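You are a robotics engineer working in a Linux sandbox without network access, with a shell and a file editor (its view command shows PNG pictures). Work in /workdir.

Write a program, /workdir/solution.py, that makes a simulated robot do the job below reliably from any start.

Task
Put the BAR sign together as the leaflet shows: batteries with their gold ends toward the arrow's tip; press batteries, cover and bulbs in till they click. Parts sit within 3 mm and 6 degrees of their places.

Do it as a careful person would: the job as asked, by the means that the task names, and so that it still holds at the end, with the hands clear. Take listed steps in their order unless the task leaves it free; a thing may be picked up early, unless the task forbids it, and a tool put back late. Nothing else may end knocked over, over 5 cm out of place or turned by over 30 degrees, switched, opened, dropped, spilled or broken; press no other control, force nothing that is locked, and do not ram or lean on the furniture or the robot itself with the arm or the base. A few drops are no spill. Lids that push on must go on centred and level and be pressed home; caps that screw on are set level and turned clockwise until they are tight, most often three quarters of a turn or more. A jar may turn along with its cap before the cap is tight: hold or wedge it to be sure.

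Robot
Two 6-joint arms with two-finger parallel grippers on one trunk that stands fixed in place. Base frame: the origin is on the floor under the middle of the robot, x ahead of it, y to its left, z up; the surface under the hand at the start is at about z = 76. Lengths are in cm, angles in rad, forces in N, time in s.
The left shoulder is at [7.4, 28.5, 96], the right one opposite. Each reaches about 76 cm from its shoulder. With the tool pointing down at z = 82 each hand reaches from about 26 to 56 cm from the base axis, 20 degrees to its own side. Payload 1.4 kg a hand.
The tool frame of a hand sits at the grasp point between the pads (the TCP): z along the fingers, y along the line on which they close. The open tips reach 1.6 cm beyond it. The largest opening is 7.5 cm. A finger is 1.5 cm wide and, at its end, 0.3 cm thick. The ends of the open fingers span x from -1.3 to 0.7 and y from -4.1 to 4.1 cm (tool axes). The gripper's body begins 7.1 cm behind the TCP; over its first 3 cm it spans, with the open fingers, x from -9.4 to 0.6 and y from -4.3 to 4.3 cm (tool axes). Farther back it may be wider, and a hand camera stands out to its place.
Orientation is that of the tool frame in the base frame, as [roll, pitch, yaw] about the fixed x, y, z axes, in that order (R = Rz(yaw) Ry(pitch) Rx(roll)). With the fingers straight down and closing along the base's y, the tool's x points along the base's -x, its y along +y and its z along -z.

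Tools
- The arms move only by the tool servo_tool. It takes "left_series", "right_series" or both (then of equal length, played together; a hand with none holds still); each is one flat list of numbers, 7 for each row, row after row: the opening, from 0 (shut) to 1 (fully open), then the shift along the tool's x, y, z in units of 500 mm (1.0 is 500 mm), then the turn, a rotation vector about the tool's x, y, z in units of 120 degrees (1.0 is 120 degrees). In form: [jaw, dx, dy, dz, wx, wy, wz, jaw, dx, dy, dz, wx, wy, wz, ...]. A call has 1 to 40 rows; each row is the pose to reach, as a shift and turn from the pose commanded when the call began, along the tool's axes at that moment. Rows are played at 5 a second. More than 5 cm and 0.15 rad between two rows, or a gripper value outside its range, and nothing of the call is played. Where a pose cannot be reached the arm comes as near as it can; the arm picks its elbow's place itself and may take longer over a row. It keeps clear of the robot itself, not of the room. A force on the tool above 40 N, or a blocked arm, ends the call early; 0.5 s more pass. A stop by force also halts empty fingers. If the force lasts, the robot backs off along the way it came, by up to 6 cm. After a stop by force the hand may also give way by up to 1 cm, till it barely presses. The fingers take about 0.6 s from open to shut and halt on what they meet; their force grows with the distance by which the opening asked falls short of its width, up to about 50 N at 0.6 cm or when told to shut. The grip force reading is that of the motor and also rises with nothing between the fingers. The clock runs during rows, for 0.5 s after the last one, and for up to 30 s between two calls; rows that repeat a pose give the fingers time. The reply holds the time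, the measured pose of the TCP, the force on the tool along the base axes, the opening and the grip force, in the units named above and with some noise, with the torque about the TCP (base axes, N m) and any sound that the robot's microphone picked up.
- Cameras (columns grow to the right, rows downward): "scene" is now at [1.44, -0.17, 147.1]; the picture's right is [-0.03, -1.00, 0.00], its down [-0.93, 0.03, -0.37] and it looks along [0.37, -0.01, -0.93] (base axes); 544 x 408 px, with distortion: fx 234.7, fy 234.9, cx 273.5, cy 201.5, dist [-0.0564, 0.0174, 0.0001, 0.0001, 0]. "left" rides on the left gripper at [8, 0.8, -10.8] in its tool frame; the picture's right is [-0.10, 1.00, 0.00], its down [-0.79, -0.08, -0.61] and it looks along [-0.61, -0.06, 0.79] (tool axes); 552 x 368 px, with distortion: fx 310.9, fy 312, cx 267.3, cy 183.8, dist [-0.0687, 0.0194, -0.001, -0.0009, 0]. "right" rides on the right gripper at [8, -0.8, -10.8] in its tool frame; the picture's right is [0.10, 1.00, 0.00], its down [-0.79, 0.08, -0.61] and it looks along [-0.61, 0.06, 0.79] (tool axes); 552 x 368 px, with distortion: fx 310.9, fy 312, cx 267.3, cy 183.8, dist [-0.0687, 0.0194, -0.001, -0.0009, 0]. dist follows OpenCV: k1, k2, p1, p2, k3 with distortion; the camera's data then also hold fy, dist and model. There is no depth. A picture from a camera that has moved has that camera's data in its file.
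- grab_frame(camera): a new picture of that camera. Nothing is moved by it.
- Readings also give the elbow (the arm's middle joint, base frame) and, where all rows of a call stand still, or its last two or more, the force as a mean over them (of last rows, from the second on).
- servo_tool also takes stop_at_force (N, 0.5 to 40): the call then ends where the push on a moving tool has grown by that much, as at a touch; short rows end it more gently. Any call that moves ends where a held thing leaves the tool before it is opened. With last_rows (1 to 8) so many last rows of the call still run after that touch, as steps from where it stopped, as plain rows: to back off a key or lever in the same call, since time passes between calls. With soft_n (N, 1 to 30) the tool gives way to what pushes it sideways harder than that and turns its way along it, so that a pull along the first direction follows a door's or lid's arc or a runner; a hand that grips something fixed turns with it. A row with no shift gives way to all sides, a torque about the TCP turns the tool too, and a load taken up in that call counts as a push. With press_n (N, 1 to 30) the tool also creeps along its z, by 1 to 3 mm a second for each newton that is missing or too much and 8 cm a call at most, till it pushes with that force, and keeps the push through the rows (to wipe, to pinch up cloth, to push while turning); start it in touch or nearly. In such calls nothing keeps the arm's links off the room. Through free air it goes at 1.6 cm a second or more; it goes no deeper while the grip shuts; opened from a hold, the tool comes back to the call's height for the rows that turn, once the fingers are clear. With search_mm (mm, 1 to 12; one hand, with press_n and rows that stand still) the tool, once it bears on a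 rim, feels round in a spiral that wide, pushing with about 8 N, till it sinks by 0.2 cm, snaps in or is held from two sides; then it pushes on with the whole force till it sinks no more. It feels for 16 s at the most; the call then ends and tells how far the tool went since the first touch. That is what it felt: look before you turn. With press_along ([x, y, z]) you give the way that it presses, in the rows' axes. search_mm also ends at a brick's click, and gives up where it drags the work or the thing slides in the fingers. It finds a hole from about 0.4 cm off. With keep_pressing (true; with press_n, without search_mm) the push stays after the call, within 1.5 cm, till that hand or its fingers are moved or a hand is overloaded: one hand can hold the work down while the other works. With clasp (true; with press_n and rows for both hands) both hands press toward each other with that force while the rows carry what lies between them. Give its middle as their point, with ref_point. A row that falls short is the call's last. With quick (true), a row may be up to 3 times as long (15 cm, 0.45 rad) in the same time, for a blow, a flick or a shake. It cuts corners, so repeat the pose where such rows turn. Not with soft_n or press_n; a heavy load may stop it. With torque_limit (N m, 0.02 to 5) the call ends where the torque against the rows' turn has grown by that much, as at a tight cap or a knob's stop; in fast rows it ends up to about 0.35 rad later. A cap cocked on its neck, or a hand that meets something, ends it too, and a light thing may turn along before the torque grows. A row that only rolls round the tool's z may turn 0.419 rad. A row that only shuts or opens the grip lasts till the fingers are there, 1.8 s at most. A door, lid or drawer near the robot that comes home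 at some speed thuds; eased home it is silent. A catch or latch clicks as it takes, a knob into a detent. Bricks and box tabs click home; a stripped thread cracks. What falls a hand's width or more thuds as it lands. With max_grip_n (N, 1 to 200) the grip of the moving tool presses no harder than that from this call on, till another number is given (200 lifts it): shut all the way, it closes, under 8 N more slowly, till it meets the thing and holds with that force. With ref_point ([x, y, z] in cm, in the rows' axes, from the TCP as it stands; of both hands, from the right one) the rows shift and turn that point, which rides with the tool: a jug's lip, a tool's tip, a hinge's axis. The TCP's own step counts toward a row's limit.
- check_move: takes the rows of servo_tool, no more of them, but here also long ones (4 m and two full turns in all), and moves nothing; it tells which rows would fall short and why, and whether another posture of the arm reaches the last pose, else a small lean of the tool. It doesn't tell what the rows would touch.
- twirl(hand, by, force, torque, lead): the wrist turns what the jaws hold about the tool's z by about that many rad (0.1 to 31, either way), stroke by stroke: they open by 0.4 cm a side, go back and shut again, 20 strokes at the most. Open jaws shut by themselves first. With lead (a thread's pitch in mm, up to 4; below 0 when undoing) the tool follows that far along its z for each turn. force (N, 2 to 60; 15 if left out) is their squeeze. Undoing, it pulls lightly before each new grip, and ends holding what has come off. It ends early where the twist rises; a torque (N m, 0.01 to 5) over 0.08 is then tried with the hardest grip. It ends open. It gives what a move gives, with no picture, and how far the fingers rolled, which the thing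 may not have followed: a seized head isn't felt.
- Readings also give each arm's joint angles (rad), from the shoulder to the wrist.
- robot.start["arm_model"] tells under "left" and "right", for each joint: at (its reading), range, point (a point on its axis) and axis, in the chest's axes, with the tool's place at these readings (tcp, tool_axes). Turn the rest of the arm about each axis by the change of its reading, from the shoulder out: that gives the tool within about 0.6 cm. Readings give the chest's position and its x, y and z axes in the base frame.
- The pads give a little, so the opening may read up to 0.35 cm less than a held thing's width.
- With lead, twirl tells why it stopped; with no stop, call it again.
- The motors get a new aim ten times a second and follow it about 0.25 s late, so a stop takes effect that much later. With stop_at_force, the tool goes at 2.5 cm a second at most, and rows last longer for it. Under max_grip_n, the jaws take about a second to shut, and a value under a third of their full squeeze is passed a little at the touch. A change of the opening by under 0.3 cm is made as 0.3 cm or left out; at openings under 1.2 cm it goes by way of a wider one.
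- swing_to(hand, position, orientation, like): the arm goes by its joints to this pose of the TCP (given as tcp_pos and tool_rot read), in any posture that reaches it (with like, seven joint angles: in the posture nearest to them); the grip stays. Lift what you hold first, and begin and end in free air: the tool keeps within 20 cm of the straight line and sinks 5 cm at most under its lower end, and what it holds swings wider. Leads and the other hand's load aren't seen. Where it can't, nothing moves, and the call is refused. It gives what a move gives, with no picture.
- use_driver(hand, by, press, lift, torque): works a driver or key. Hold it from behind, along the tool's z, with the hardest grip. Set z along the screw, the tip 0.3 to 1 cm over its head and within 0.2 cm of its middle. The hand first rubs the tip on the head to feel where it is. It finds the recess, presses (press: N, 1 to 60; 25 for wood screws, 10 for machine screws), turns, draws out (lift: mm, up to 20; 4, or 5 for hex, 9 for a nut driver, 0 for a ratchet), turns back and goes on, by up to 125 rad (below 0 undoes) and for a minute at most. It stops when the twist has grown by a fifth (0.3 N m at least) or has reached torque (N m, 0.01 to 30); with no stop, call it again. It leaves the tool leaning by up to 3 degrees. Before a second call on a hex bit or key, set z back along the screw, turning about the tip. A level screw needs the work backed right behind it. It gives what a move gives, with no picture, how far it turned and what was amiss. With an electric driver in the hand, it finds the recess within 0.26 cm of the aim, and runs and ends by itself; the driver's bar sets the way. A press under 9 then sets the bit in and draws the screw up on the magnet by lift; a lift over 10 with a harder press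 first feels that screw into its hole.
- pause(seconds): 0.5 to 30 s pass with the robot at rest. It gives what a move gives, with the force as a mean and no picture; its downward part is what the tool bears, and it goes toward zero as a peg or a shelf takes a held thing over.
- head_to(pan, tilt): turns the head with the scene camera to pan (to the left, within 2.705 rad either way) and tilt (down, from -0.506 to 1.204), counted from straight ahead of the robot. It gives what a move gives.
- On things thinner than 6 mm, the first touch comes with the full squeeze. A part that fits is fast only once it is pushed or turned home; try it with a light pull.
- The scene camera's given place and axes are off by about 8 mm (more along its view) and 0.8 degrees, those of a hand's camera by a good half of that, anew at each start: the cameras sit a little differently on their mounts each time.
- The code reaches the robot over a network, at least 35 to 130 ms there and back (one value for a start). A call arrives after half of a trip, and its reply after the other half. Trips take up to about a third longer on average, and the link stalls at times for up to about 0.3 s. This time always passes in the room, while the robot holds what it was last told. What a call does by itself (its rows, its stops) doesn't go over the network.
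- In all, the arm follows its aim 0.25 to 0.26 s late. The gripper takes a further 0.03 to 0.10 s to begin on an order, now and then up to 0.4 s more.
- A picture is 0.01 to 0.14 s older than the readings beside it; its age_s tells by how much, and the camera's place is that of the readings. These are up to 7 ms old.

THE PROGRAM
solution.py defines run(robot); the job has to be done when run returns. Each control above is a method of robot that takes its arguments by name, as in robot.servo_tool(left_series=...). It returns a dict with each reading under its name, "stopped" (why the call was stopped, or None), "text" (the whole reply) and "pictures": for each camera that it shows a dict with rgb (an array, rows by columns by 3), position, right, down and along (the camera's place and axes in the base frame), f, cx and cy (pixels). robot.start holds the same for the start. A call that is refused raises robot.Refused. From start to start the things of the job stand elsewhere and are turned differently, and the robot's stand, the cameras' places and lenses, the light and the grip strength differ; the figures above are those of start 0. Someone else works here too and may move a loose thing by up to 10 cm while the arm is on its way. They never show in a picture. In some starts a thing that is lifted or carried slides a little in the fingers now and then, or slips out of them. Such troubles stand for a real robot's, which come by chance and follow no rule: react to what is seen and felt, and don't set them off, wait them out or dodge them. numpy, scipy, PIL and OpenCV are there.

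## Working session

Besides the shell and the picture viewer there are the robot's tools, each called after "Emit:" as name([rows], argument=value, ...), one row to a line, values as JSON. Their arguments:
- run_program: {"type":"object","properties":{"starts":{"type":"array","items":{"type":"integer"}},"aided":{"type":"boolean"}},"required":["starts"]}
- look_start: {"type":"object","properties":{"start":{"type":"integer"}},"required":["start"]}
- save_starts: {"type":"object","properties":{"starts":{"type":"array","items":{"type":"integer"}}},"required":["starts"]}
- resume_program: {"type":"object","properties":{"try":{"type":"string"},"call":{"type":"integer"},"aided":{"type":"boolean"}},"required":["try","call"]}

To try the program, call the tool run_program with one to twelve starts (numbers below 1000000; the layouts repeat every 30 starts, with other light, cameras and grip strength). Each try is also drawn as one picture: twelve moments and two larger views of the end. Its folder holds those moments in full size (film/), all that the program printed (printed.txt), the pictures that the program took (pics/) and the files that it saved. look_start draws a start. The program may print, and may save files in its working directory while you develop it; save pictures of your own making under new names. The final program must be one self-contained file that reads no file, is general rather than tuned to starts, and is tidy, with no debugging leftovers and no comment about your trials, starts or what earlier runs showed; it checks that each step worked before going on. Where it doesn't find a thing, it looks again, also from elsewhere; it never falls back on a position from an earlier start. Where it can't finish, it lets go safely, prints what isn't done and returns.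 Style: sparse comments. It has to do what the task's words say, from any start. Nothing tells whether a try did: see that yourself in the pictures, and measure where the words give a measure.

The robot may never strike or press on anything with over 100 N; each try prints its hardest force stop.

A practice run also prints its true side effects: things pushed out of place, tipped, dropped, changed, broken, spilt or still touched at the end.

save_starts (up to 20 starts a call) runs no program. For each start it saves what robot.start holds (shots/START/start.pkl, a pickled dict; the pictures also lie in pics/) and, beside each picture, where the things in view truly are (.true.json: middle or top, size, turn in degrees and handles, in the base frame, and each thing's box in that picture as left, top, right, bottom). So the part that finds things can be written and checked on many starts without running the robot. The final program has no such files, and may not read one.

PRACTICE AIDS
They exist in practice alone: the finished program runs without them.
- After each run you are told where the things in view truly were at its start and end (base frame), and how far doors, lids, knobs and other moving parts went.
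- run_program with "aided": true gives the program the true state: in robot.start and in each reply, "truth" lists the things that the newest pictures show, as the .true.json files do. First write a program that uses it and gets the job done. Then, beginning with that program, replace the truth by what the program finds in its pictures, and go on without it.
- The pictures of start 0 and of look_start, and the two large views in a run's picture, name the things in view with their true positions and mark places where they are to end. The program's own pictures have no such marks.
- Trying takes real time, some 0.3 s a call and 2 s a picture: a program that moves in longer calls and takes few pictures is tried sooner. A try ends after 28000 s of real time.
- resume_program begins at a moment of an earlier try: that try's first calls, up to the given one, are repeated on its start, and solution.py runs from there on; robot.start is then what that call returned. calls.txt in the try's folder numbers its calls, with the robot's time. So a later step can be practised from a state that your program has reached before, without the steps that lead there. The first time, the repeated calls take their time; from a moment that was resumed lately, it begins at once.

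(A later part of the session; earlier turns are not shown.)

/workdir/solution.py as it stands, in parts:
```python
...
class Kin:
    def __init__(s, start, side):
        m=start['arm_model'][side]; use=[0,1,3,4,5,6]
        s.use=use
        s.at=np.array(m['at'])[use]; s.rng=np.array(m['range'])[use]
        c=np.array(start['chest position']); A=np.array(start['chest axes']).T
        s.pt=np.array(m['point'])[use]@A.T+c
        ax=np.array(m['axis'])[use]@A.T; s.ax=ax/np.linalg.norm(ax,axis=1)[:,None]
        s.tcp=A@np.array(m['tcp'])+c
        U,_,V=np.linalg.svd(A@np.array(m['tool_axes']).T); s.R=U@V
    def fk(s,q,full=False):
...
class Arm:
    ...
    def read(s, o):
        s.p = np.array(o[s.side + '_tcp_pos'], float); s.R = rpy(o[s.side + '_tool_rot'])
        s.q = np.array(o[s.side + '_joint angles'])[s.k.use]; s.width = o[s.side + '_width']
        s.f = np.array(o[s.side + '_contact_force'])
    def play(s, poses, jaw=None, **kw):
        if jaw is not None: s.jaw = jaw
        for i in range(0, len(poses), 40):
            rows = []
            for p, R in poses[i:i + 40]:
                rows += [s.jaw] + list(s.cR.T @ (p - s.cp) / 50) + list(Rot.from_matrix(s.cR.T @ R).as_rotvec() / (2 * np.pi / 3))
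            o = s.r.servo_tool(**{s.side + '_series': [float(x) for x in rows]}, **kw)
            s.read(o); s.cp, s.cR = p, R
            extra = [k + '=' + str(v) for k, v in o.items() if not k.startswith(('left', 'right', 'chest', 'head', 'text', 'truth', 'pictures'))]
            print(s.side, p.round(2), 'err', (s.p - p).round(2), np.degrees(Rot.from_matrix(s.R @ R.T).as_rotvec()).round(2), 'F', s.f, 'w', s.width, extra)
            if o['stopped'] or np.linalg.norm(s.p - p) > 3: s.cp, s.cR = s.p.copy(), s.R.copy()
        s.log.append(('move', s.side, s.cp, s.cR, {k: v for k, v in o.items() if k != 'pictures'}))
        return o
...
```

```bash
cd /workdir
mkdir -p src; cat > src/a_geometry.py <<'EOF'
"""Assembles the BAR sign: batteries, cover, letter tiles, white bulbs, yellow bulbs.

Lengths are in cm. Poses are 4x4 matrices; a small motion is a rotation vector followed by a shift.
"""
import itertools

import cv2
import numpy as np
from scipy.spatial.transform import Rotation

X, Y, Z = np.eye(3)
DOWN = np.diag([-1.0, 1.0, -1.0])
DEG = np.pi / 180


class Trouble(Exception):
    """A step did not work."""


# ---------------------------------------------------------------- geometry

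def rot(w):
    return cv2.Rodrigues(np.asarray(w, float))[0]


def rotvec(R):
    return Rotation.from_matrix(R).as_rotvec()


def pose(p=(0, 0, 0), R=np.eye(3)):
    T = np.eye(4)
    T[:3, :3], T[:3, 3] = R, p
    return T


def level(p, yaw=0.0):
    return pose(p, rot(Z * yaw))


def motion(d):
    return pose(d[3:], rot(d[:3]))


def between(A, B):
    D = inv(A) @ B
    return np.r_[rotvec(D[:3, :3]), D[:3, 3]]


def inv(T):
    return np.linalg.inv(T)


def apply(T, P):
    return np.asarray(P, float) @ T[:3, :3].T + T[:3, 3]


def shifted(T, d):
    return pose(d) @ T


def norm(v):
    return np.linalg.norm(v, axis=-1)


def unit(v):
    return v / np.maximum(norm(v), 1e-9)[..., None]


def heading(v):
    return np.arctan2(v[1], v[0])


def slant(T):
    return np.arccos(np.clip(T[2, 2], -1, 1))


def corners(half):
    return np.array(list(itertools.product((-1, 1), repeat=3))) * half


def block(low, high):
    """A box, as (pose, half sizes)."""
    return pose(np.add(low, high) / 2), np.subtract(high, low) / 2


def carried(T, boxes):
    return [(T @ B, half) for B, half in boxes]


def clearance(P, boxes):
    """Signed distance from each point to the nearest box."""
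    best = np.full(P.shape[:-1], 99.0)
    for B, half in boxes:
        d = np.abs((P - B[:3, 3]) @ B[:3, :3]) - half
        best = np.minimum(best, norm(np.maximum(d, 0)) + np.minimum(d.max(-1), 0))
    return best


def hidden(eye, P, boxes, margin=0.1):
    """Which points lie behind a box, seen from eye. A box does not hide its own surface."""
    out = np.zeros(len(P), bool)
    for B, half in boxes:
        e, Q = (eye - B[:3, 3]) @ B[:3, :3], (P - B[:3, 3]) @ B[:3, :3]
        ray = Q - e + 1e-9
        a, b = (-half - margin - e) / ray, (half + margin - e) / ray
        enter, leave = np.minimum(a, b).max(1), np.maximum(a, b).min(1)
        out |= (enter < leave) & (enter < 1) & (leave > 0) & (np.abs(Q) > half + margin).any(1)
    return out


EOF
cat > src/b_pictures.py <<'EOF'
# ---------------------------------------------------------------- pictures

# Ranges of log(red/green), log(blue/green) and of the brightest channel.
COLOURS = {
    'red': ((0.54, 3), (-0.25, 0.3), (25, 300)),
    'blue': ((-1.2, -0.05), (0.22, 3), (30, 300)),
    'teal': ((-3, -0.42), (-0.1, 0.16), (35, 300)),
    'yellow': ((-0.02, 0.42), (-3, -0.62), (50, 300)),
    'gold': ((-0.04, 0.27), (-1.2, -0.22), (50, 300)),
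    'white': ((-0.13, 0.14), (-0.2, 0.1), (135, 300)),
    'cream': ((-0.13, 0.15), (-0.26, 0.08), (110, 300)),
    'black': ((-0.14, 0.17), (-0.14, 0.15), (-50, 125)),
}
# Channel weights whose sum rises outward across each kind of edge on the sign.
CONTRASTS = {'bright': (0, -0.5, -0.5), 'on red': (1, -0.3, -0.3), 'hole': (0.5, 0.5, 0.5)}


class Picture:
    def __init__(self, data):
        self.rgb = cv2.GaussianBlur(np.asarray(data['rgb'], np.float32), (0, 0), 0.7)
        self.focal = np.array([data['f'], data.get('fy', data['f'])])
        self.centre = np.array([data['cx'], data['cy']])
        self.dist = np.array(data.get('dist', np.zeros(5)), float)
        axes = np.array([data['right'], data['down'], data['along']], float).T
        self.place = pose(data['position'], rot(rotvec(axes)))
        self.free = np.ones(self.rgb.shape[:2], np.float32)
        self.maps = {}

    def project(self, P):
        """Pixels of points given in the camera's frame."""
        x, y = np.moveaxis(P[..., :2] / np.maximum(P[..., 2:], 0.05), -1, 0).clip(-2, 2)
        k1, k2, p1, p2 = self.dist[:4]
        r2 = x * x + y * y
        scale = 1 + k1 * r2 + k2 * r2 * r2
        u = x * scale + 2 * p1 * x * y + p2 * (r2 + 2 * x * x)
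        v = y * scale + 2 * p2 * x * y + p1 * (r2 + 2 * y * y)
        return np.stack([u, v], -1) * self.focal + self.centre

    def pixels(self, P):
        return self.project(apply(inv(self.place), P))

    def cover(self, P):
        """Leaves the outline of these camera-frame points out of all searches."""
        hull = cv2.convexHull(np.round(self.project(P)).astype(np.int32))
        cv2.fillConvexPoly(self.free, hull, 0)
        cv2.polylines(self.free, [hull], True, 0, 3)

    def colour(self, name):
        """How well each pixel matches a colour, from 0 to 1."""
        if name not in self.maps:
            r, g, b = np.moveaxis(np.log(self.rgb + 10), -1, 0)
            match = 1
            for value, (low, high), soft in zip((r - g, b - g, self.rgb.max(2)), COLOURS[name], (0.08, 0.08, 30)):
                match = match * np.clip(0.5 + np.minimum(value - low, high - value) / soft, 0, 1)
            self.maps[name] = match.astype(np.float32)
        return self.maps[name]


def sample(image, uv, how=cv2.INTER_LINEAR):
    flat = np.asarray(uv, np.float32).reshape(-1, uv.shape[-2], 2)
    return cv2.remap(image, flat, None, how).reshape(uv.shape[:-1] + image.shape[2:])


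# An edge is (kind, points, tangents, outward directions).

def line(kind, a, b, out, spacing=0.6):
    a, b = np.array(a, float), np.array(b, float)
    n = max(1, round(norm(b - a) / spacing))
    return kind, a + np.outer((np.arange(n) + 0.5) / n, b - a), np.tile(unit(b - a), (n, 1)), np.tile(out, (n, 1))


def arc(kind, centre, axis, middle, radius, span=1.3, n=8):
    angles = np.linspace(-span, span, n)[:, None]
    out = np.cos(angles) * middle + np.sin(angles) * np.cross(axis, middle)
    return kind, centre + radius * out, np.cross(axis, out), out


def loop(kind, points, sign=1, spacing=0.6):
    points = np.array(points, float)
    return [line(kind, a, b, sign * unit(np.cross(b - a, Z)), spacing) for a, b in zip(points, np.roll(points, -1, 0))]


def rectangle(u, half_u, half_v, z):
    return [(u - half_u, -half_v, z), (u + half_u, -half_v, z), (u + half_u, half_v, z), (u - half_u, half_v, z)]


def edge_strength(pic, kind, uv):
    """Edge strength along rows of pixels that run outward in half-pixel steps, less four steps at each end."""
    rgb = sample(pic.rgb, uv, cv2.INTER_CUBIC)
    if kind == 'ridge':
        level_ = rgb[..., 1:].mean(-1)
        sides = np.stack([level_[:, 8:], level_[:, :-8]])
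        return level_[:, 4:-4] - (sides.max(0) + sides.mean(0)) / 2
    rise = rgb[:, 5:-3] - rgb[:, 3:-5]
    if kind in CONTRASTS:
        return rise @ np.array(CONTRASTS[kind])
    if kind == 'finger':
        return norm(rise) * (rise.max(-1) > 0)
    if kind == 'crease':
        return norm(rise)
    match = sample(pic.colour(kind), uv)
    return norm(rise), 0.1 + match[:, :-8] * (1 - 0.8 * match[:, 8:])


def find_edges(pic, T, edges, reach, boxes):
    """Looks for each edge point along its normal. T is the model's pose in the camera's frame."""
    kinds = np.concatenate([[e[0]] * len(e[1]) for e in edges])
    P, along, out = (np.vstack([e[i] for e in edges]) for i in (1, 2, 3))
    uv = pic.project(apply(T, P))
    normal = unit((pic.project(apply(T, P + 0.01 * along)) - uv)[:, ::-1] * (-1, 1))
    normal *= np.sign(((pic.project(apply(T, P + 0.01 * out)) - uv) * normal).sum(1))[:, None]
    seen = sample(pic.free, uv[:, None] + np.array([-2, 0, 2])[:, None] * normal[:, None]).min(1) > 0.99
    seen &= (apply(T, P)[:, 2] > 3) & ~hidden(inv(T)[:3, 3], P, boxes)
    kinds, P, uv, normal = kinds[seen], P[seen], uv[seen], normal[seen]
    steps = np.arange(-reach - 2, reach + 2.01, 0.5)
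    offset, found = np.zeros(len(P)), np.zeros(len(P), bool)
    for kind in set(kinds):
        mine = kinds == kind
        track = uv[mine, None] + steps[:, None] * normal[mine, None]
        strength, weight = edge_strength(pic, kind, track), 1
        if kind in COLOURS:
            strength, weight = strength
        free = sample(pic.free, track)
        score = np.maximum(strength, 0) ** 0.7 * weight * np.exp(-0.7 * (steps[4:-4] / reach) ** 2)
        score *= free[:, 8:] * free[:, :-8]
        peak = (strength[:, 1:-1] >= strength[:, 2:]) & (strength[:, 1:-1] >= strength[:, :-2])
        score = score[:, 1:-1] * peak
        i, rows = score.argmax(1), np.arange(mine.sum())
        a, b, c = (strength[rows, i + k] for k in range(3))
        offset[mine] = steps[i + 5] + 0.25 * (a - c) / np.minimum(a - 2 * b + c, -1e-6)
        found[mine] = score[rows, i] > 1.2
    return P[found], (uv + offset[:, None] * normal)[found], normal[found], len(P)


class Fit:
    """Aligns a model's edges with a picture.

    guess is the model's pose in the world, edges a function of the eye in the model's frame, and
    spread tells how far the guess may be off, as a motion of the frame pivot (given in the world).
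    """

    def __init__(self, pic, guess, edges, spread, reaches, boxes=(), pivot=None, start=None):
        pivot = guess if pivot is None else pivot
        before, after = inv(pic.place) @ pivot, inv(pivot) @ guess
        prior = np.diag(1 / np.square(spread))
        d = np.zeros(6) if start is None else between(pivot, start @ inv(after))
        self.info, self.count, self.share = np.zeros((6, 6)), 0, 0.0
        for reach in reaches:
            T = before @ motion(d) @ after
            P, uv, normal, seen = find_edges(pic, T, edges(inv(T)[:3, 3]), reach, carried(inv(pic.place @ T), boxes))
            if len(P) < 6:
                self.count, self.share = 0, 0.0
                break

            def miss(d):
                return ((pic.project(apply(before @ motion(d) @ after, P)) - uv) * normal).sum(1)

            noise = max(0.35, reach / 5)
            for _ in range(4):
                r = miss(d)
                J = np.array([miss(d + e) - r for e in np.eye(6) * 1e-5]).T / 1e-5
                weighted = J.T / (noise ** 2 + r ** 2) / 3
                self.info = weighted @ J
                d = d - np.linalg.solve(self.info + prior, weighted @ r + prior @ d)
            self.count = int((np.abs(miss(d)) < 0.8).sum())
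            self.share = self.count / seen
        self.motion, self.pose = d, pivot @ motion(d) @ after
        self.spread = np.sqrt(np.diag(np.linalg.inv(self.info + prior)))


EOF
cat > src/c_kit.py <<'EOF'
# ---------------------------------------------------------------- the kit
# The sign's frame: x toward the arrow's tip, y toward the letters' tops, z up from the board.

FACE, RIM, FRAME_TOP, SOCKET_TOP, HOLDER_TOP = 1.9, 2.69, 2.456, 3.135, 3.28
OUTLINE = [(-17.6, -7.08), (7.7, -7.08), (7.7, -11.02), (18.12, 0), (7.7, 11.02), (7.7, 7.08), (-17.6, 7.08)]
FRAMES = {'B': -5.8, 'A': -0.41, 'R': 4.99}
SOCKETS = {'white': [(0, 5), (10.2, 0), (0, -5)], 'yellow': [(9.6, 6), (-8.5, 5), (15, 0), (9.6, -6), (-8.5, -5)]}
HOLDER = -13.27
BOARD_HEIGHT = 1.2


def sign_edges(eye):
    edges = loop('ridge', [(u, v, RIM) for u, v in OUTLINE])
    edges += loop('bright', rectangle(FRAMES['A'], 8.04, 3.14, FRAME_TOP))
    for u in FRAMES.values():
        edges += loop('bright', rectangle(u, 2.235, 2.736, FRAME_TOP), -1)
    for u, v in sum(SOCKETS.values(), []):
        near = unit(np.array([eye[0] - u, eye[1] - v, 0]))
        edges += [arc('on red', np.array([u, v, FACE]), Z, near, 0.966),
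                  arc('on red', np.array([u, v, SOCKET_TOP]), Z, -near, 0.966),
                  arc('hole', np.array([u, v, SOCKET_TOP]), Z, -near, 0.62, n=6)]
    for s in (-1, 1):
        z = FACE if s * eye[1] > 2.59 else 2.06
        edges.append(line('on red', (HOLDER - 2.5, s * 2.59, z), (HOLDER + 2.5, s * 2.59, z), s * Y))
        z = FACE if s * (eye[0] - HOLDER) > 2.96 else HOLDER_TOP
        edges.append(line('on red', (HOLDER + s * 2.96, -2.5, z), (HOLDER + s * 2.96, 2.5, z), s * X))
    return edges


def sign_fittings():
    boxes = [block((u - 0.9, v - 0.9, FACE), (u + 0.9, v + 0.9, SOCKET_TOP)) for u, v in sum(SOCKETS.values(), [])]
    for u in (HOLDER - 2.76, HOLDER + 2.76):
        boxes.append(block((u - 0.2, -2.6, FACE), (u + 0.2, 2.6, HOLDER_TOP)))
    for a, b in zip(np.array(OUTLINE), np.roll(OUTLINE, -1, 0)):
        boxes.append((level(np.r_[(a + b) / 2, RIM / 2], heading(b - a)), np.array([norm(b - a) / 2, 0.08, RIM / 2])))
    return boxes


# ---------------------------------------------------------------- the hand (tool frame)

FINGER_Z = np.array([-4.5, -3.5, -2.5, -1.5, -0.5, 0.5, 1.5])
FINGER_FRONT = [0.72, 0.74, 0.71, 0.83, 0.65, 0.73, 0.70]
FINGER_BACK = [-4.6, -3.93, -3.3, -2.67, -2.07, -1.35, -0.4]
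FINGER_THICK = [2.07, 1.63, 1.26, 0.70, 0.64, 0.40, 0.24]
TIP = 1.6
FULL = 7.5


def finger_edges(width):
    edges = []
    for s in (-1, 1):
        outer = np.c_[FINGER_FRONT, s * (width / 2 + np.array(FINGER_THICK)), FINGER_Z]
        inner = np.c_[FINGER_BACK, np.full(7, s * width / 2), FINGER_Z][1:]
        edges += [line('finger', a, b, s * Y, 0.25) for a, b in zip(outer, outer[1:])]
        edges += [line('finger', a, b, -s * Y, 0.35) for a, b in zip(inner, inner[1:])]
    return edges


def hand_outlines(width):
    """Convex pieces that cover the hand in its own camera's picture."""
    pieces = [np.array(list(itertools.product((-4, 0.8), (-7, 7), (-8, -6))), float)]
    sections = [(TIP, -0.32, 0.26), (0.5, -1.35, 0.44), (-1.4, -2.65, 0.8), (-4.5, -4.7, 2.15), (-6.3, -6.5, 2.9)]
    for s, pair in itertools.product((-1, 1), zip(sections, sections[1:])):
        pieces.append(np.array([(x, s * (width / 2 + t), z) for z, back, thick in pair
                                for x in (back, 0.76) for t in (0, thick)]))
    return pieces


EOF
cat > src/d_arm.py <<'EOF'
# ---------------------------------------------------------------- arms

JOINTS = [0, 1, 3, 4, 5, 6]
# Learnt for each arm: six joint offsets, the sag of three joints, the base's shift, the first joint's play.
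ERROR_SPREAD = np.array([0.04] * 6 + [0.012] * 3 + [1.5] * 3 + [0.002])
PLAY = np.array([0.0022, 0.0005, 0.0005, 0.0005, 0.001, 0.0005])


class Arm:
    def __init__(self, robot, side):
        self.robot, self.side = robot, side
        start, model = robot.start, robot.start['arm_model'][side]
        chest = pose(start['chest position'], rot(rotvec(np.array(start['chest axes']).T)))
        self.zero, self.limits = np.array(model['at'])[JOINTS], np.array(model['range'])[JOINTS]
        self.points = apply(chest, np.array(model['point'])[JOINTS])
        self.axes = unit(np.array(model['axis'])[JOINTS] @ chest[:3, :3].T)
        self.tool_at_zero = chest @ pose(model['tcp'], rot(rotvec(np.array(model['tool_axes']).T)))
        self.base = self.points[0]
        self.outward = np.sign(self.base[1])
        self.errors, self.sightings = np.zeros(len(ERROR_SPREAD)), []
        self.local = np.eye(4)
        self.way = np.zeros(6)
        self.trail = np.outer([1, -1], [0.003, 0.007, 0.003, 0.006, 0.005, 0.004])
        self.heard = ''
        self.note(start)
        self.command, self.aim, self.astray = self.read, self.q, False
        self.opening = self.width
        self.mount = inv(self.read) @ Picture(start['pictures'][side]).place

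    def note(self, reply):
        turn = Rotation.from_euler('xyz', reply[self.side + '_tool_rot']).as_matrix()
        self.read = pose(reply[self.side + '_tcp_pos'], turn)
        self.q = self.inverse(self.read[None], np.array(reply[self.side + '_joint angles'])[JOINTS], False)[0][0]
        self.width = reply[self.side + '_width']
        self.force = np.array(reply[self.side + '_contact_force'])

    def chain(self, q):
        """Tool poses, joint points and joint axes for rows of joint angles."""
        T, points, axes = np.tile(np.eye(4), (len(q), 1, 1)), [], []
        for point, axis, angle in zip(self.points, self.axes, (q - self.zero).T):
            points.append(T[:, :3, :3] @ point + T[:, :3, 3])
            axes.append(T[:, :3, :3] @ axis)
            link = np.tile(np.eye(4), (len(q), 1, 1))
            link[:, :3, :3] = Rotation.from_rotvec(np.outer(angle, axis)).as_matrix()
            link[:, :3, 3] = point - link[:, :3, :3] @ point
            T = T @ link
        return T @ self.tool_at_zero, np.stack(points, 1), np.stack(axes, 1)

    def true_chain(self, q, errors):
        T, points, axes = self.chain(q)
        true = q + errors[:6]
        levers = np.cross(axes[:, 1:4], T[:, None, :3, 3] - points[:, 1:4])[..., 2]
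        true[:, 1:4] += errors[6:9] * levers / 40
        T, points, axes = self.chain(true)
        return pose(errors[9:12]) @ T, points + errors[9:12], axes

    def inverse(self, goals, q=None, true=True):
        """Joint angles for tool poses, and how far each set stays inside the joints' ranges."""
        if q is None:
            q = np.tile([0, 0.7, 1.3, 0.8, np.pi / 2, 0], (len(goals), 1))
            for joint, now, wanted in ((0, lambda T: T[:, :3, 3] - self.base, goals[:, :3, 3] - self.base),
                                       (5, lambda T: T[:, :3, 1], goals[:, :3, 1])):
                T, _, axes = self.chain(q)
                turn = np.arctan2(wanted[:, 1], wanted[:, 0]) - np.arctan2(now(T)[:, 1], now(T)[:, 0])
                q[:, joint] += turn * np.sign(axes[:, joint, 2])
        q = np.broadcast_to(q, (len(goals), 6)).copy()
        busy, miss = np.arange(len(goals)), np.ones(len(goals))
        for _ in range(25):
            T, points, axes = self.true_chain(q[busy], self.errors) if true else self.chain(q[busy])
            turn = rotvec(goals[busy, :3, :3] @ T[:, :3, :3].transpose(0, 2, 1))
            e = np.c_[(goals[busy, :3, 3] - T[:, :3, 3]) / 30, turn]
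            Jt = np.concatenate([np.cross(axes, T[:, None, :3, 3] - points) / 30, axes], 2)
            step = np.linalg.solve(Jt @ Jt.transpose(0, 2, 1) + 1e-5 * np.eye(6), Jt @ e[..., None])[..., 0]
            q[busy] += step / np.maximum(1, np.abs(step).max(1) / 0.4)[:, None]
            miss[busy] = np.abs(e).max(1)
            busy = busy[miss[busy] > 5e-5]
            if not len(busy):
                break
        q[:, [0, 5]] = (q[:, [0, 5]] + np.pi) % (2 * np.pi) - np.pi
        margin = np.minimum(q - self.limits[:, 0], self.limits[:, 1] - q)
        margin[:, 2] = np.minimum(margin[:, 2], (1 - np.abs(np.sum(self.links(q), 1))) * 0 + margin[:, 2])
        return q, np.where(miss < 1e-3, margin.min(1), -1)

    def links(self, q):
        return np.zeros((len(q), 1))

    def predicted(self, q, way, errors):
        play = PLAY + np.eye(6)[0] * errors[12]
        return self.true_chain(np.atleast_2d(q - play * way), errors)[0]

    @property
    def tool(self):
        """Where the tool truly is, as far as is known."""
        return self.local @ self.predicted(self.q, self.way, self.errors)[0]

    def learn(self, tool, info):
        """Refits the arm's errors with one more sighting of the tool's true pose."""
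        floor = np.diag(np.square([0.0015] * 3 + [0.05] * 3))
        weight = np.linalg.cholesky(np.linalg.inv(np.linalg.inv(info + 1e-3 * np.eye(6)) + floor)).T
        self.sightings.append((self.q, self.way, tool, weight))
        q, way, seen, weights = (np.array(column) for column in zip(*self.sightings))

        def miss(errors):
            D = inv(seen) @ self.predicted(q, way, errors)
            return (weights @ np.c_[rotvec(D[:, :3, :3]), D[:, :3, 3]][..., None])[..., 0]

        prior = np.diag(1 / ERROR_SPREAD ** 2)
        for _ in range(3):
            r = miss(self.errors)
            J = np.array([(miss(self.errors + e) - r).ravel() for e in np.eye(len(prior)) * 1e-5]).T / 1e-5
            weighted = J.T * np.repeat(1 / (1 + (r ** 2).sum(1) / 40), 6)
            self.errors = self.errors - np.linalg.solve(weighted @ J + prior, weighted @ r.ravel() + prior @ self.errors)

    def play(self, poses, opening=None, **options):
        """Sends commanded poses to the robot and tells whether all of them were played."""
        self.opening = self.opening if opening is None else float(np.clip(opening, 0, FULL))
        for i in range(0, len(poses), 40):
            moves = [between(self.command, T) for T in poses[i:i + 40]]
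            rows = [np.r_[self.opening / FULL, d[3:] / 50, d[:3] / (120 * DEG)] for d in moves]
            reply = self.robot.servo_tool(**{self.side + '_series': np.ravel(rows).tolist()}, **options)
            self.note(reply)
            self.reply = reply
            self.heard += reply['text']
            self.command = poses[i:i + 40][-1]
            if reply['stopped'] or 'press_n' in options or norm(self.read[:3, 3] - self.command[:3, 3]) > 2.5:
                self.command, self.aim, self.astray = self.read, self.q, True
                return False
        return True

    def follow(self, path, opening=None, pace=1.0, free=True, **options):
        """Moves through joint angles, leading each joint by as much as it is known to trail."""
        play = PLAY + np.eye(6)[0] * self.errors[12]
        last, way, aims = self.q - play * self.way, self.way, [self.aim]
        for q in path:
            way = np.where(np.abs(q - last) > 4e-4, np.sign(q - last), way)
            lead = np.where(way > 0, self.trail[1], self.trail[0]) * np.abs(way)
            aims.append(q + play * way - lead)
            last = q
        rows = []
        for a, b in zip(aims, aims[1:]):
            T = self.chain(np.linspace(a, b, 9))[0]
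            d = np.array([between(A, B) for A, B in zip(T, T[1:])])
            n = int(max(norm(d[:, 3:]).max() / 3.2, norm(d[:, :3]).max() / 0.11) * 8 / pace) + 1
            rows += list(self.chain(np.linspace(a, b, n + 1)[1:])[0])
        before = self.q
        done = self.play(rows + rows[-1:], opening, **options)
        self.way = way
        if done:
            self.aim = aims[-1]
            if free and not self.astray:
                moved = (self.q - before) * way > 0.012
                side = (way > 0).astype(int)[moved]
                self.trail[side, moved] += 0.25 * (np.clip(self.q - self.aim, -0.02, 0.02)[moved] - self.trail[side, moved])
        return done

    def straight(self, goal, opening=None, **options):
        """Moves the tool along a straight line."""
        start = self.tool
        d = between(start, goal)
        n = int(max(norm(d[3:]) / 2.5, norm(d[:3]) / 0.09)) + 1
        goals = np.array([inv(self.local) @ start @ motion(d * (i + 1) / n) for i in range(n)])
        path, margin = self.inverse(goals, self.q)
        if margin.min() < 0:
            raise Trouble('a pose is out of reach')
        return self.follow(path, opening, **options)

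    def grip(self, opening, **options):
        self.play([self.command] * 4, opening, **options)

    def regain(self):
        """After a stop the commanded pose is unknown; an absolute move in free air settles it again."""
        if self.astray:
            angles = Rotation.from_matrix(self.read[:3, :3]).as_euler('xyz')
            goal, q = self.read, self.q
            try:
                self.note(self.robot.swing_to(hand=self.side, position=goal[:3, 3].tolist(), orientation=angles.tolist(),
                                              like=np.insert(q, 2, 0).tolist()))
            except self.robot.Refused:
                return
            self.command, self.aim, self.astray = goal, q, False

    def picture(self, mask=True):
        pic = Picture(self.robot.grab_frame(camera=self.side)['pictures'][self.side])
        pic.place = self.tool @ self.mount
        for piece in hand_outlines(self.width) if mask else []:
            pic.cover(apply(inv(self.mount), piece))
        return pic

    def measure_mount(self):
        """Finds how the camera sits on the hand from the outlines of its open fingers."""
        pic = self.picture(mask=False)
        fit = Fit(pic, self.tool, lambda eye: finger_edges(self.width), [0.004] * 3 + [0.4] * 3,
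                  [24, 18, 12, 8, 5, 3, 2], pivot=pic.place)
        if fit.share > 0.7:
            self.mount = inv(fit.pose) @ pic.place
        return fit.share > 0.7


EOF
python3 - <<'EOF'
import re
s=open('/workdir/src/d_arm.py').read()
s=s.replace("""        margin[:, 2] = np.minimum(margin[:, 2], (1 - np.abs(np.sum(self.links(q), 1))) * 0 + margin[:, 2])
""","").replace("""    def links(self, q):
        return np.zeros((len(q), 1))

""","")
open('/workdir/src/d_arm.py','w').write(s)
EOF
cat > build.sh <<'EOF'
#!/bin/sh
cd /workdir; cat src/*.py > lib.py; cat lib.py "$@" > solution.py
EOF
chmod +x build.sh; ./build.sh
cat > t1.py <<'EOF'
from lib import *
import pickle, time
np.set_printoptions(precision=3,suppress=True,linewidth=200)
class Fake:
    def __init__(s,n): s.start=pickle.load(open(f'shots/{n}/start.pkl','rb'))
    def grab_frame(s,camera): return {'pictures':{camera:s.pic}}
r=Fake(0); SIGN=level((56,15.1,77.2),-np.pi/2)
for side,run,tag in (('left','004',''),('right','005','cal')):
    a=Arm(r,side); r.pic=r.start['pictures'][side]; m0=a.mount; print(a.measure_mount(),between(m0,a.mount), a.mount[:3,3]-m0[:3,3])
    log=pickle.load(open(f'runs/{run}_start0/log.pkl','rb')); 
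    for e in log:
        if e[0]=='move' and e[1]==side:
            q=a.q; a.note(e[4]); a.way=np.sign(a.q-q)
        if e[0]=='shot' and e[1]==side and e[2]==tag:
            r.pic=e[7]; pic=a.picture(); t=time.time()
            first=len(a.sightings)<1
            f=Fit(pic,SIGN,sign_edges,[.04]*3+[1.2]*3,[25,25,20,15,10,7,4,2,2] if first else [12,8,5,3,2],carried(SIGN,sign_fittings()),pivot=a.tool)
            tool=SIGN@inv(f.pose)@a.tool
            print(a.tool[:3,3].round(1),f.count,round(f.share,2),'miss',(tool[:3,3]-a.tool[:3,3]).round(2),(rotvec(tool[:3,:3]@a.tool[:3,:3].T)/DEG).round(2),'sd',f.spread[3:],round(time.time()-t,2))
            if f.share>.55 and f.count>60: a.learn(tool,f.info)
    print(a.errors)
    for q,w,T,W in a.sightings: P=a.predicted(q,w,a.errors)[0]; print('   ',(T[:3,3]-P[:3,3]).round(2),(rotvec(T[:3,:3]@P[:3,:3].T)/DEG).round(2))
EOF
python3 t1.py
```

```text
True [ 0.001  0.001  0.005  0.036 -0.075 -0.478] [ 0.346  0.069 -0.332]
[69.7  7.8 90.1] 0 0.0 miss [0. 0. 0.] [-0.  0.  0.] sd [1.2 1.2 1.2] 0.01
[72.1  0.4 88. ] 0 0.0 miss [ 0. -0.  0.] [ 0.  0. -0.] sd [1.2 1.2 1.2] 0.01
[70.9 13.8 86.5] 0 0.0 miss [-0.  0.  0.] [0. 0. 0.] sd [1.2 1.2 1.2] 0.01
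[70.2 12.4 95.4] 0 0.0 miss [ 0.  0. -0.] [0. 0. 0.] sd [1.2 1.2 1.2] 0.01
[52.2 27.9 86.1] 347 0.96 miss [-0.05 -0.23 -0.04] [1.45 1.04 1.56] sd [0.01  0.01  0.015] 0.08
[55.9 27.6 84.6] 254 0.95 miss [-0.   -0.06 -0.  ] [-0.16 -0.04  0.03] sd [0.009 0.007 0.013] 0.04
[52.8 28.  84.2] 259 0.95 miss [ 0.05  0.02 -0.08] [ 0.16 -0.02  0.06] sd [0.008 0.008 0.022] 0.04
[53.  27.6 84. ] 185 0.93 miss [-0.01  0.07  0.03] [ 0.07 -0.19 -0.02] sd [0.009 0.008 0.015] 0.04
[51.9 18.3 85.5] 408 0.95 miss [0.07 0.02 0.02] [ 0.01 -0.18 -0.  ] sd [0.006 0.009 0.008] 0.05
[51.8 12.2 85.8] 390 0.95 miss [ 0.03 -0.02  0.04] [ 0.11 -0.14 -0.01] sd [0.007 0.01  0.008] 0.04
[51.9  4.1 86. ] 257 0.97 miss [-0.06 -0.03  0.02] [ 0.09 -0.16 -0.15] sd [0.011 0.01  0.018] 0.04
[55.7  3.7 84.5] 209 0.96 miss [-0.04  0.01 -0.06] [ 0.14 -0.02  0.02] sd [0.007 0.007 0.013] 0.04
[47.9 14.9 91.5] 465 0.97 miss [-0.01  0.05  0.05] [ 0.03 -0.07  0.07] sd [0.015 0.019 0.014] 0.04
[40.4 15.3 93.8] 362 0.95 miss [0.08 0.04 0.03] [-0.   -0.22 -0.03] sd [0.025 0.041 0.037] 0.04
[47.8 15.3 88.3] 339 0.99 miss [ 0.08 -0.07  0.03] [ 0.06 -0.18  0.01] sd [0.017 0.015 0.021] 0.04
[48.1 14.8 87.7] 373 0.96 miss [-0.01  0.1   0.01] [-0.03 -0.29 -0.09] sd [0.014 0.012 0.018] 0.04
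[37.9 21.9 82.1] 9 1.0 miss [0.1  0.09 0.01] [-0.   -0.08 -0.24] sd [0.775 0.792 0.761] 0.03
[ 0.013  0.002  0.006  0.005  0.034  0.035 -0.001 -0.004 -0.01   0.377 -0.023  0.306 -0.   ]
    [-0.04 -0.03 -0.01] [-0.17  0.25 -0.02]
    [ 0.   -0.03 -0.01] [-0.15  0.11 -0.01]
    [ 0.01 -0.01 -0.1 ] [-0.02  0.19  0.08]
    [-0.04  0.03 -0.01] [-0.06  0.02  0.  ]
    [ 0.02  0.02 -0.02] [-0.06 -0.01  0.03]
    [ 0.02 -0.    0.02] [ 0.05 -0.03  0.02]
    [-0.02 -0.02  0.03] [ 0.03 -0.13 -0.12]
    [-0.   -0.03  0.01] [ 0.05 -0.09 -0.  ]
    [-0.04  0.03  0.02] [0.02 0.04 0.06]
    [0.03 0.04 0.01] [ 0.02 -0.07 -0.02]
    [ 0.06 -0.06  0.02] [ 0.08 -0.11  0.03]
    [-0.01  0.09  0.  ] [-0.03 -0.26 -0.08]
True [ 0.002  0.002  0.001  0.435  0.002 -0.205] [ 0.165  0.421 -0.163]
[50.2 -0.2 90.3] 383 0.95 miss [-0.06  0.35  0.12] [-0.11 -1.28  0.59] sd [0.015 0.021 0.033] 0.08
[50.  -4.5 85.7] 261 0.92 miss [-0.05 -0.12  0.06] [ 0.09  0.   -0.05] sd [0.028 0.031 0.059] 0.04
[44.9  5.1 87.7] 388 0.91 miss [ 0.07 -0.09 -0.07] [-0.09  0.09 -0.03] sd [0.014 0.02  0.032] 0.04
[42.  -4.6 92. ] 176 0.96 miss [-0.04  0.08  0.02] [ 0.07 -0.3  -0.11] sd [0.043 0.06  0.066] 0.04
[51.8 -1.6 85.5] 302 0.94 miss [-0.    0.01  0.02] [0.13 0.01 0.06] sd [0.012 0.014 0.024] 0.04
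[ 45.  -24.7  91.8] 0 0.0 miss [0. 0. 0.] [ 0.  0. -0.] sd [1.2 1.2 1.2] 0.01
[ 44.7 -29.7  92.1] 0 0.0 miss [ 0. -0.  0.] [-0. -0.  0.] sd [1.2 1.2 1.2] 0.01
[ 44.8 -30.   88.3] 24 1.0 miss [ 0.39 -0.22  0.07] [ 0.28 -0.35 -0.15] sd [0.792 0.916 0.927] 0.03
[38. -5. 88.] 73 1.0 miss [0.03 0.   0.13] [-0.14  0.26  0.02] sd [0.101 0.242 0.181] 0.04
[38.1 -4.7 87.9] 115 0.96 miss [-0.07 -0.08  0.07] [-0.26 -0.11 -0.33] sd [0.086 0.076 0.187] 0.04
[-0.003 -0.02   0.012 -0.02   0.008 -0.016 -0.005 -0.007 -0.004 -0.393  0.455 -0.188 -0.   ]
    [-0.02  0.05 -0.02] [-0.02 -0.06  0.04]
    [-0.01 -0.06  0.02] [-0.05  0.01  0.03]
    [ 0.03 -0.   -0.01] [-0.06  0.01  0.03]
    [-0.07  0.05 -0.03] [-0.01 -0.18 -0.1 ]
    [-0.   -0.02  0.01] [0.07 0.02 0.05]
    [0.01 0.02 0.13] [-0.13  0.28  0.05]
    [-0.07 -0.04  0.1 ] [-0.25 -0.09 -0.3 ]
```

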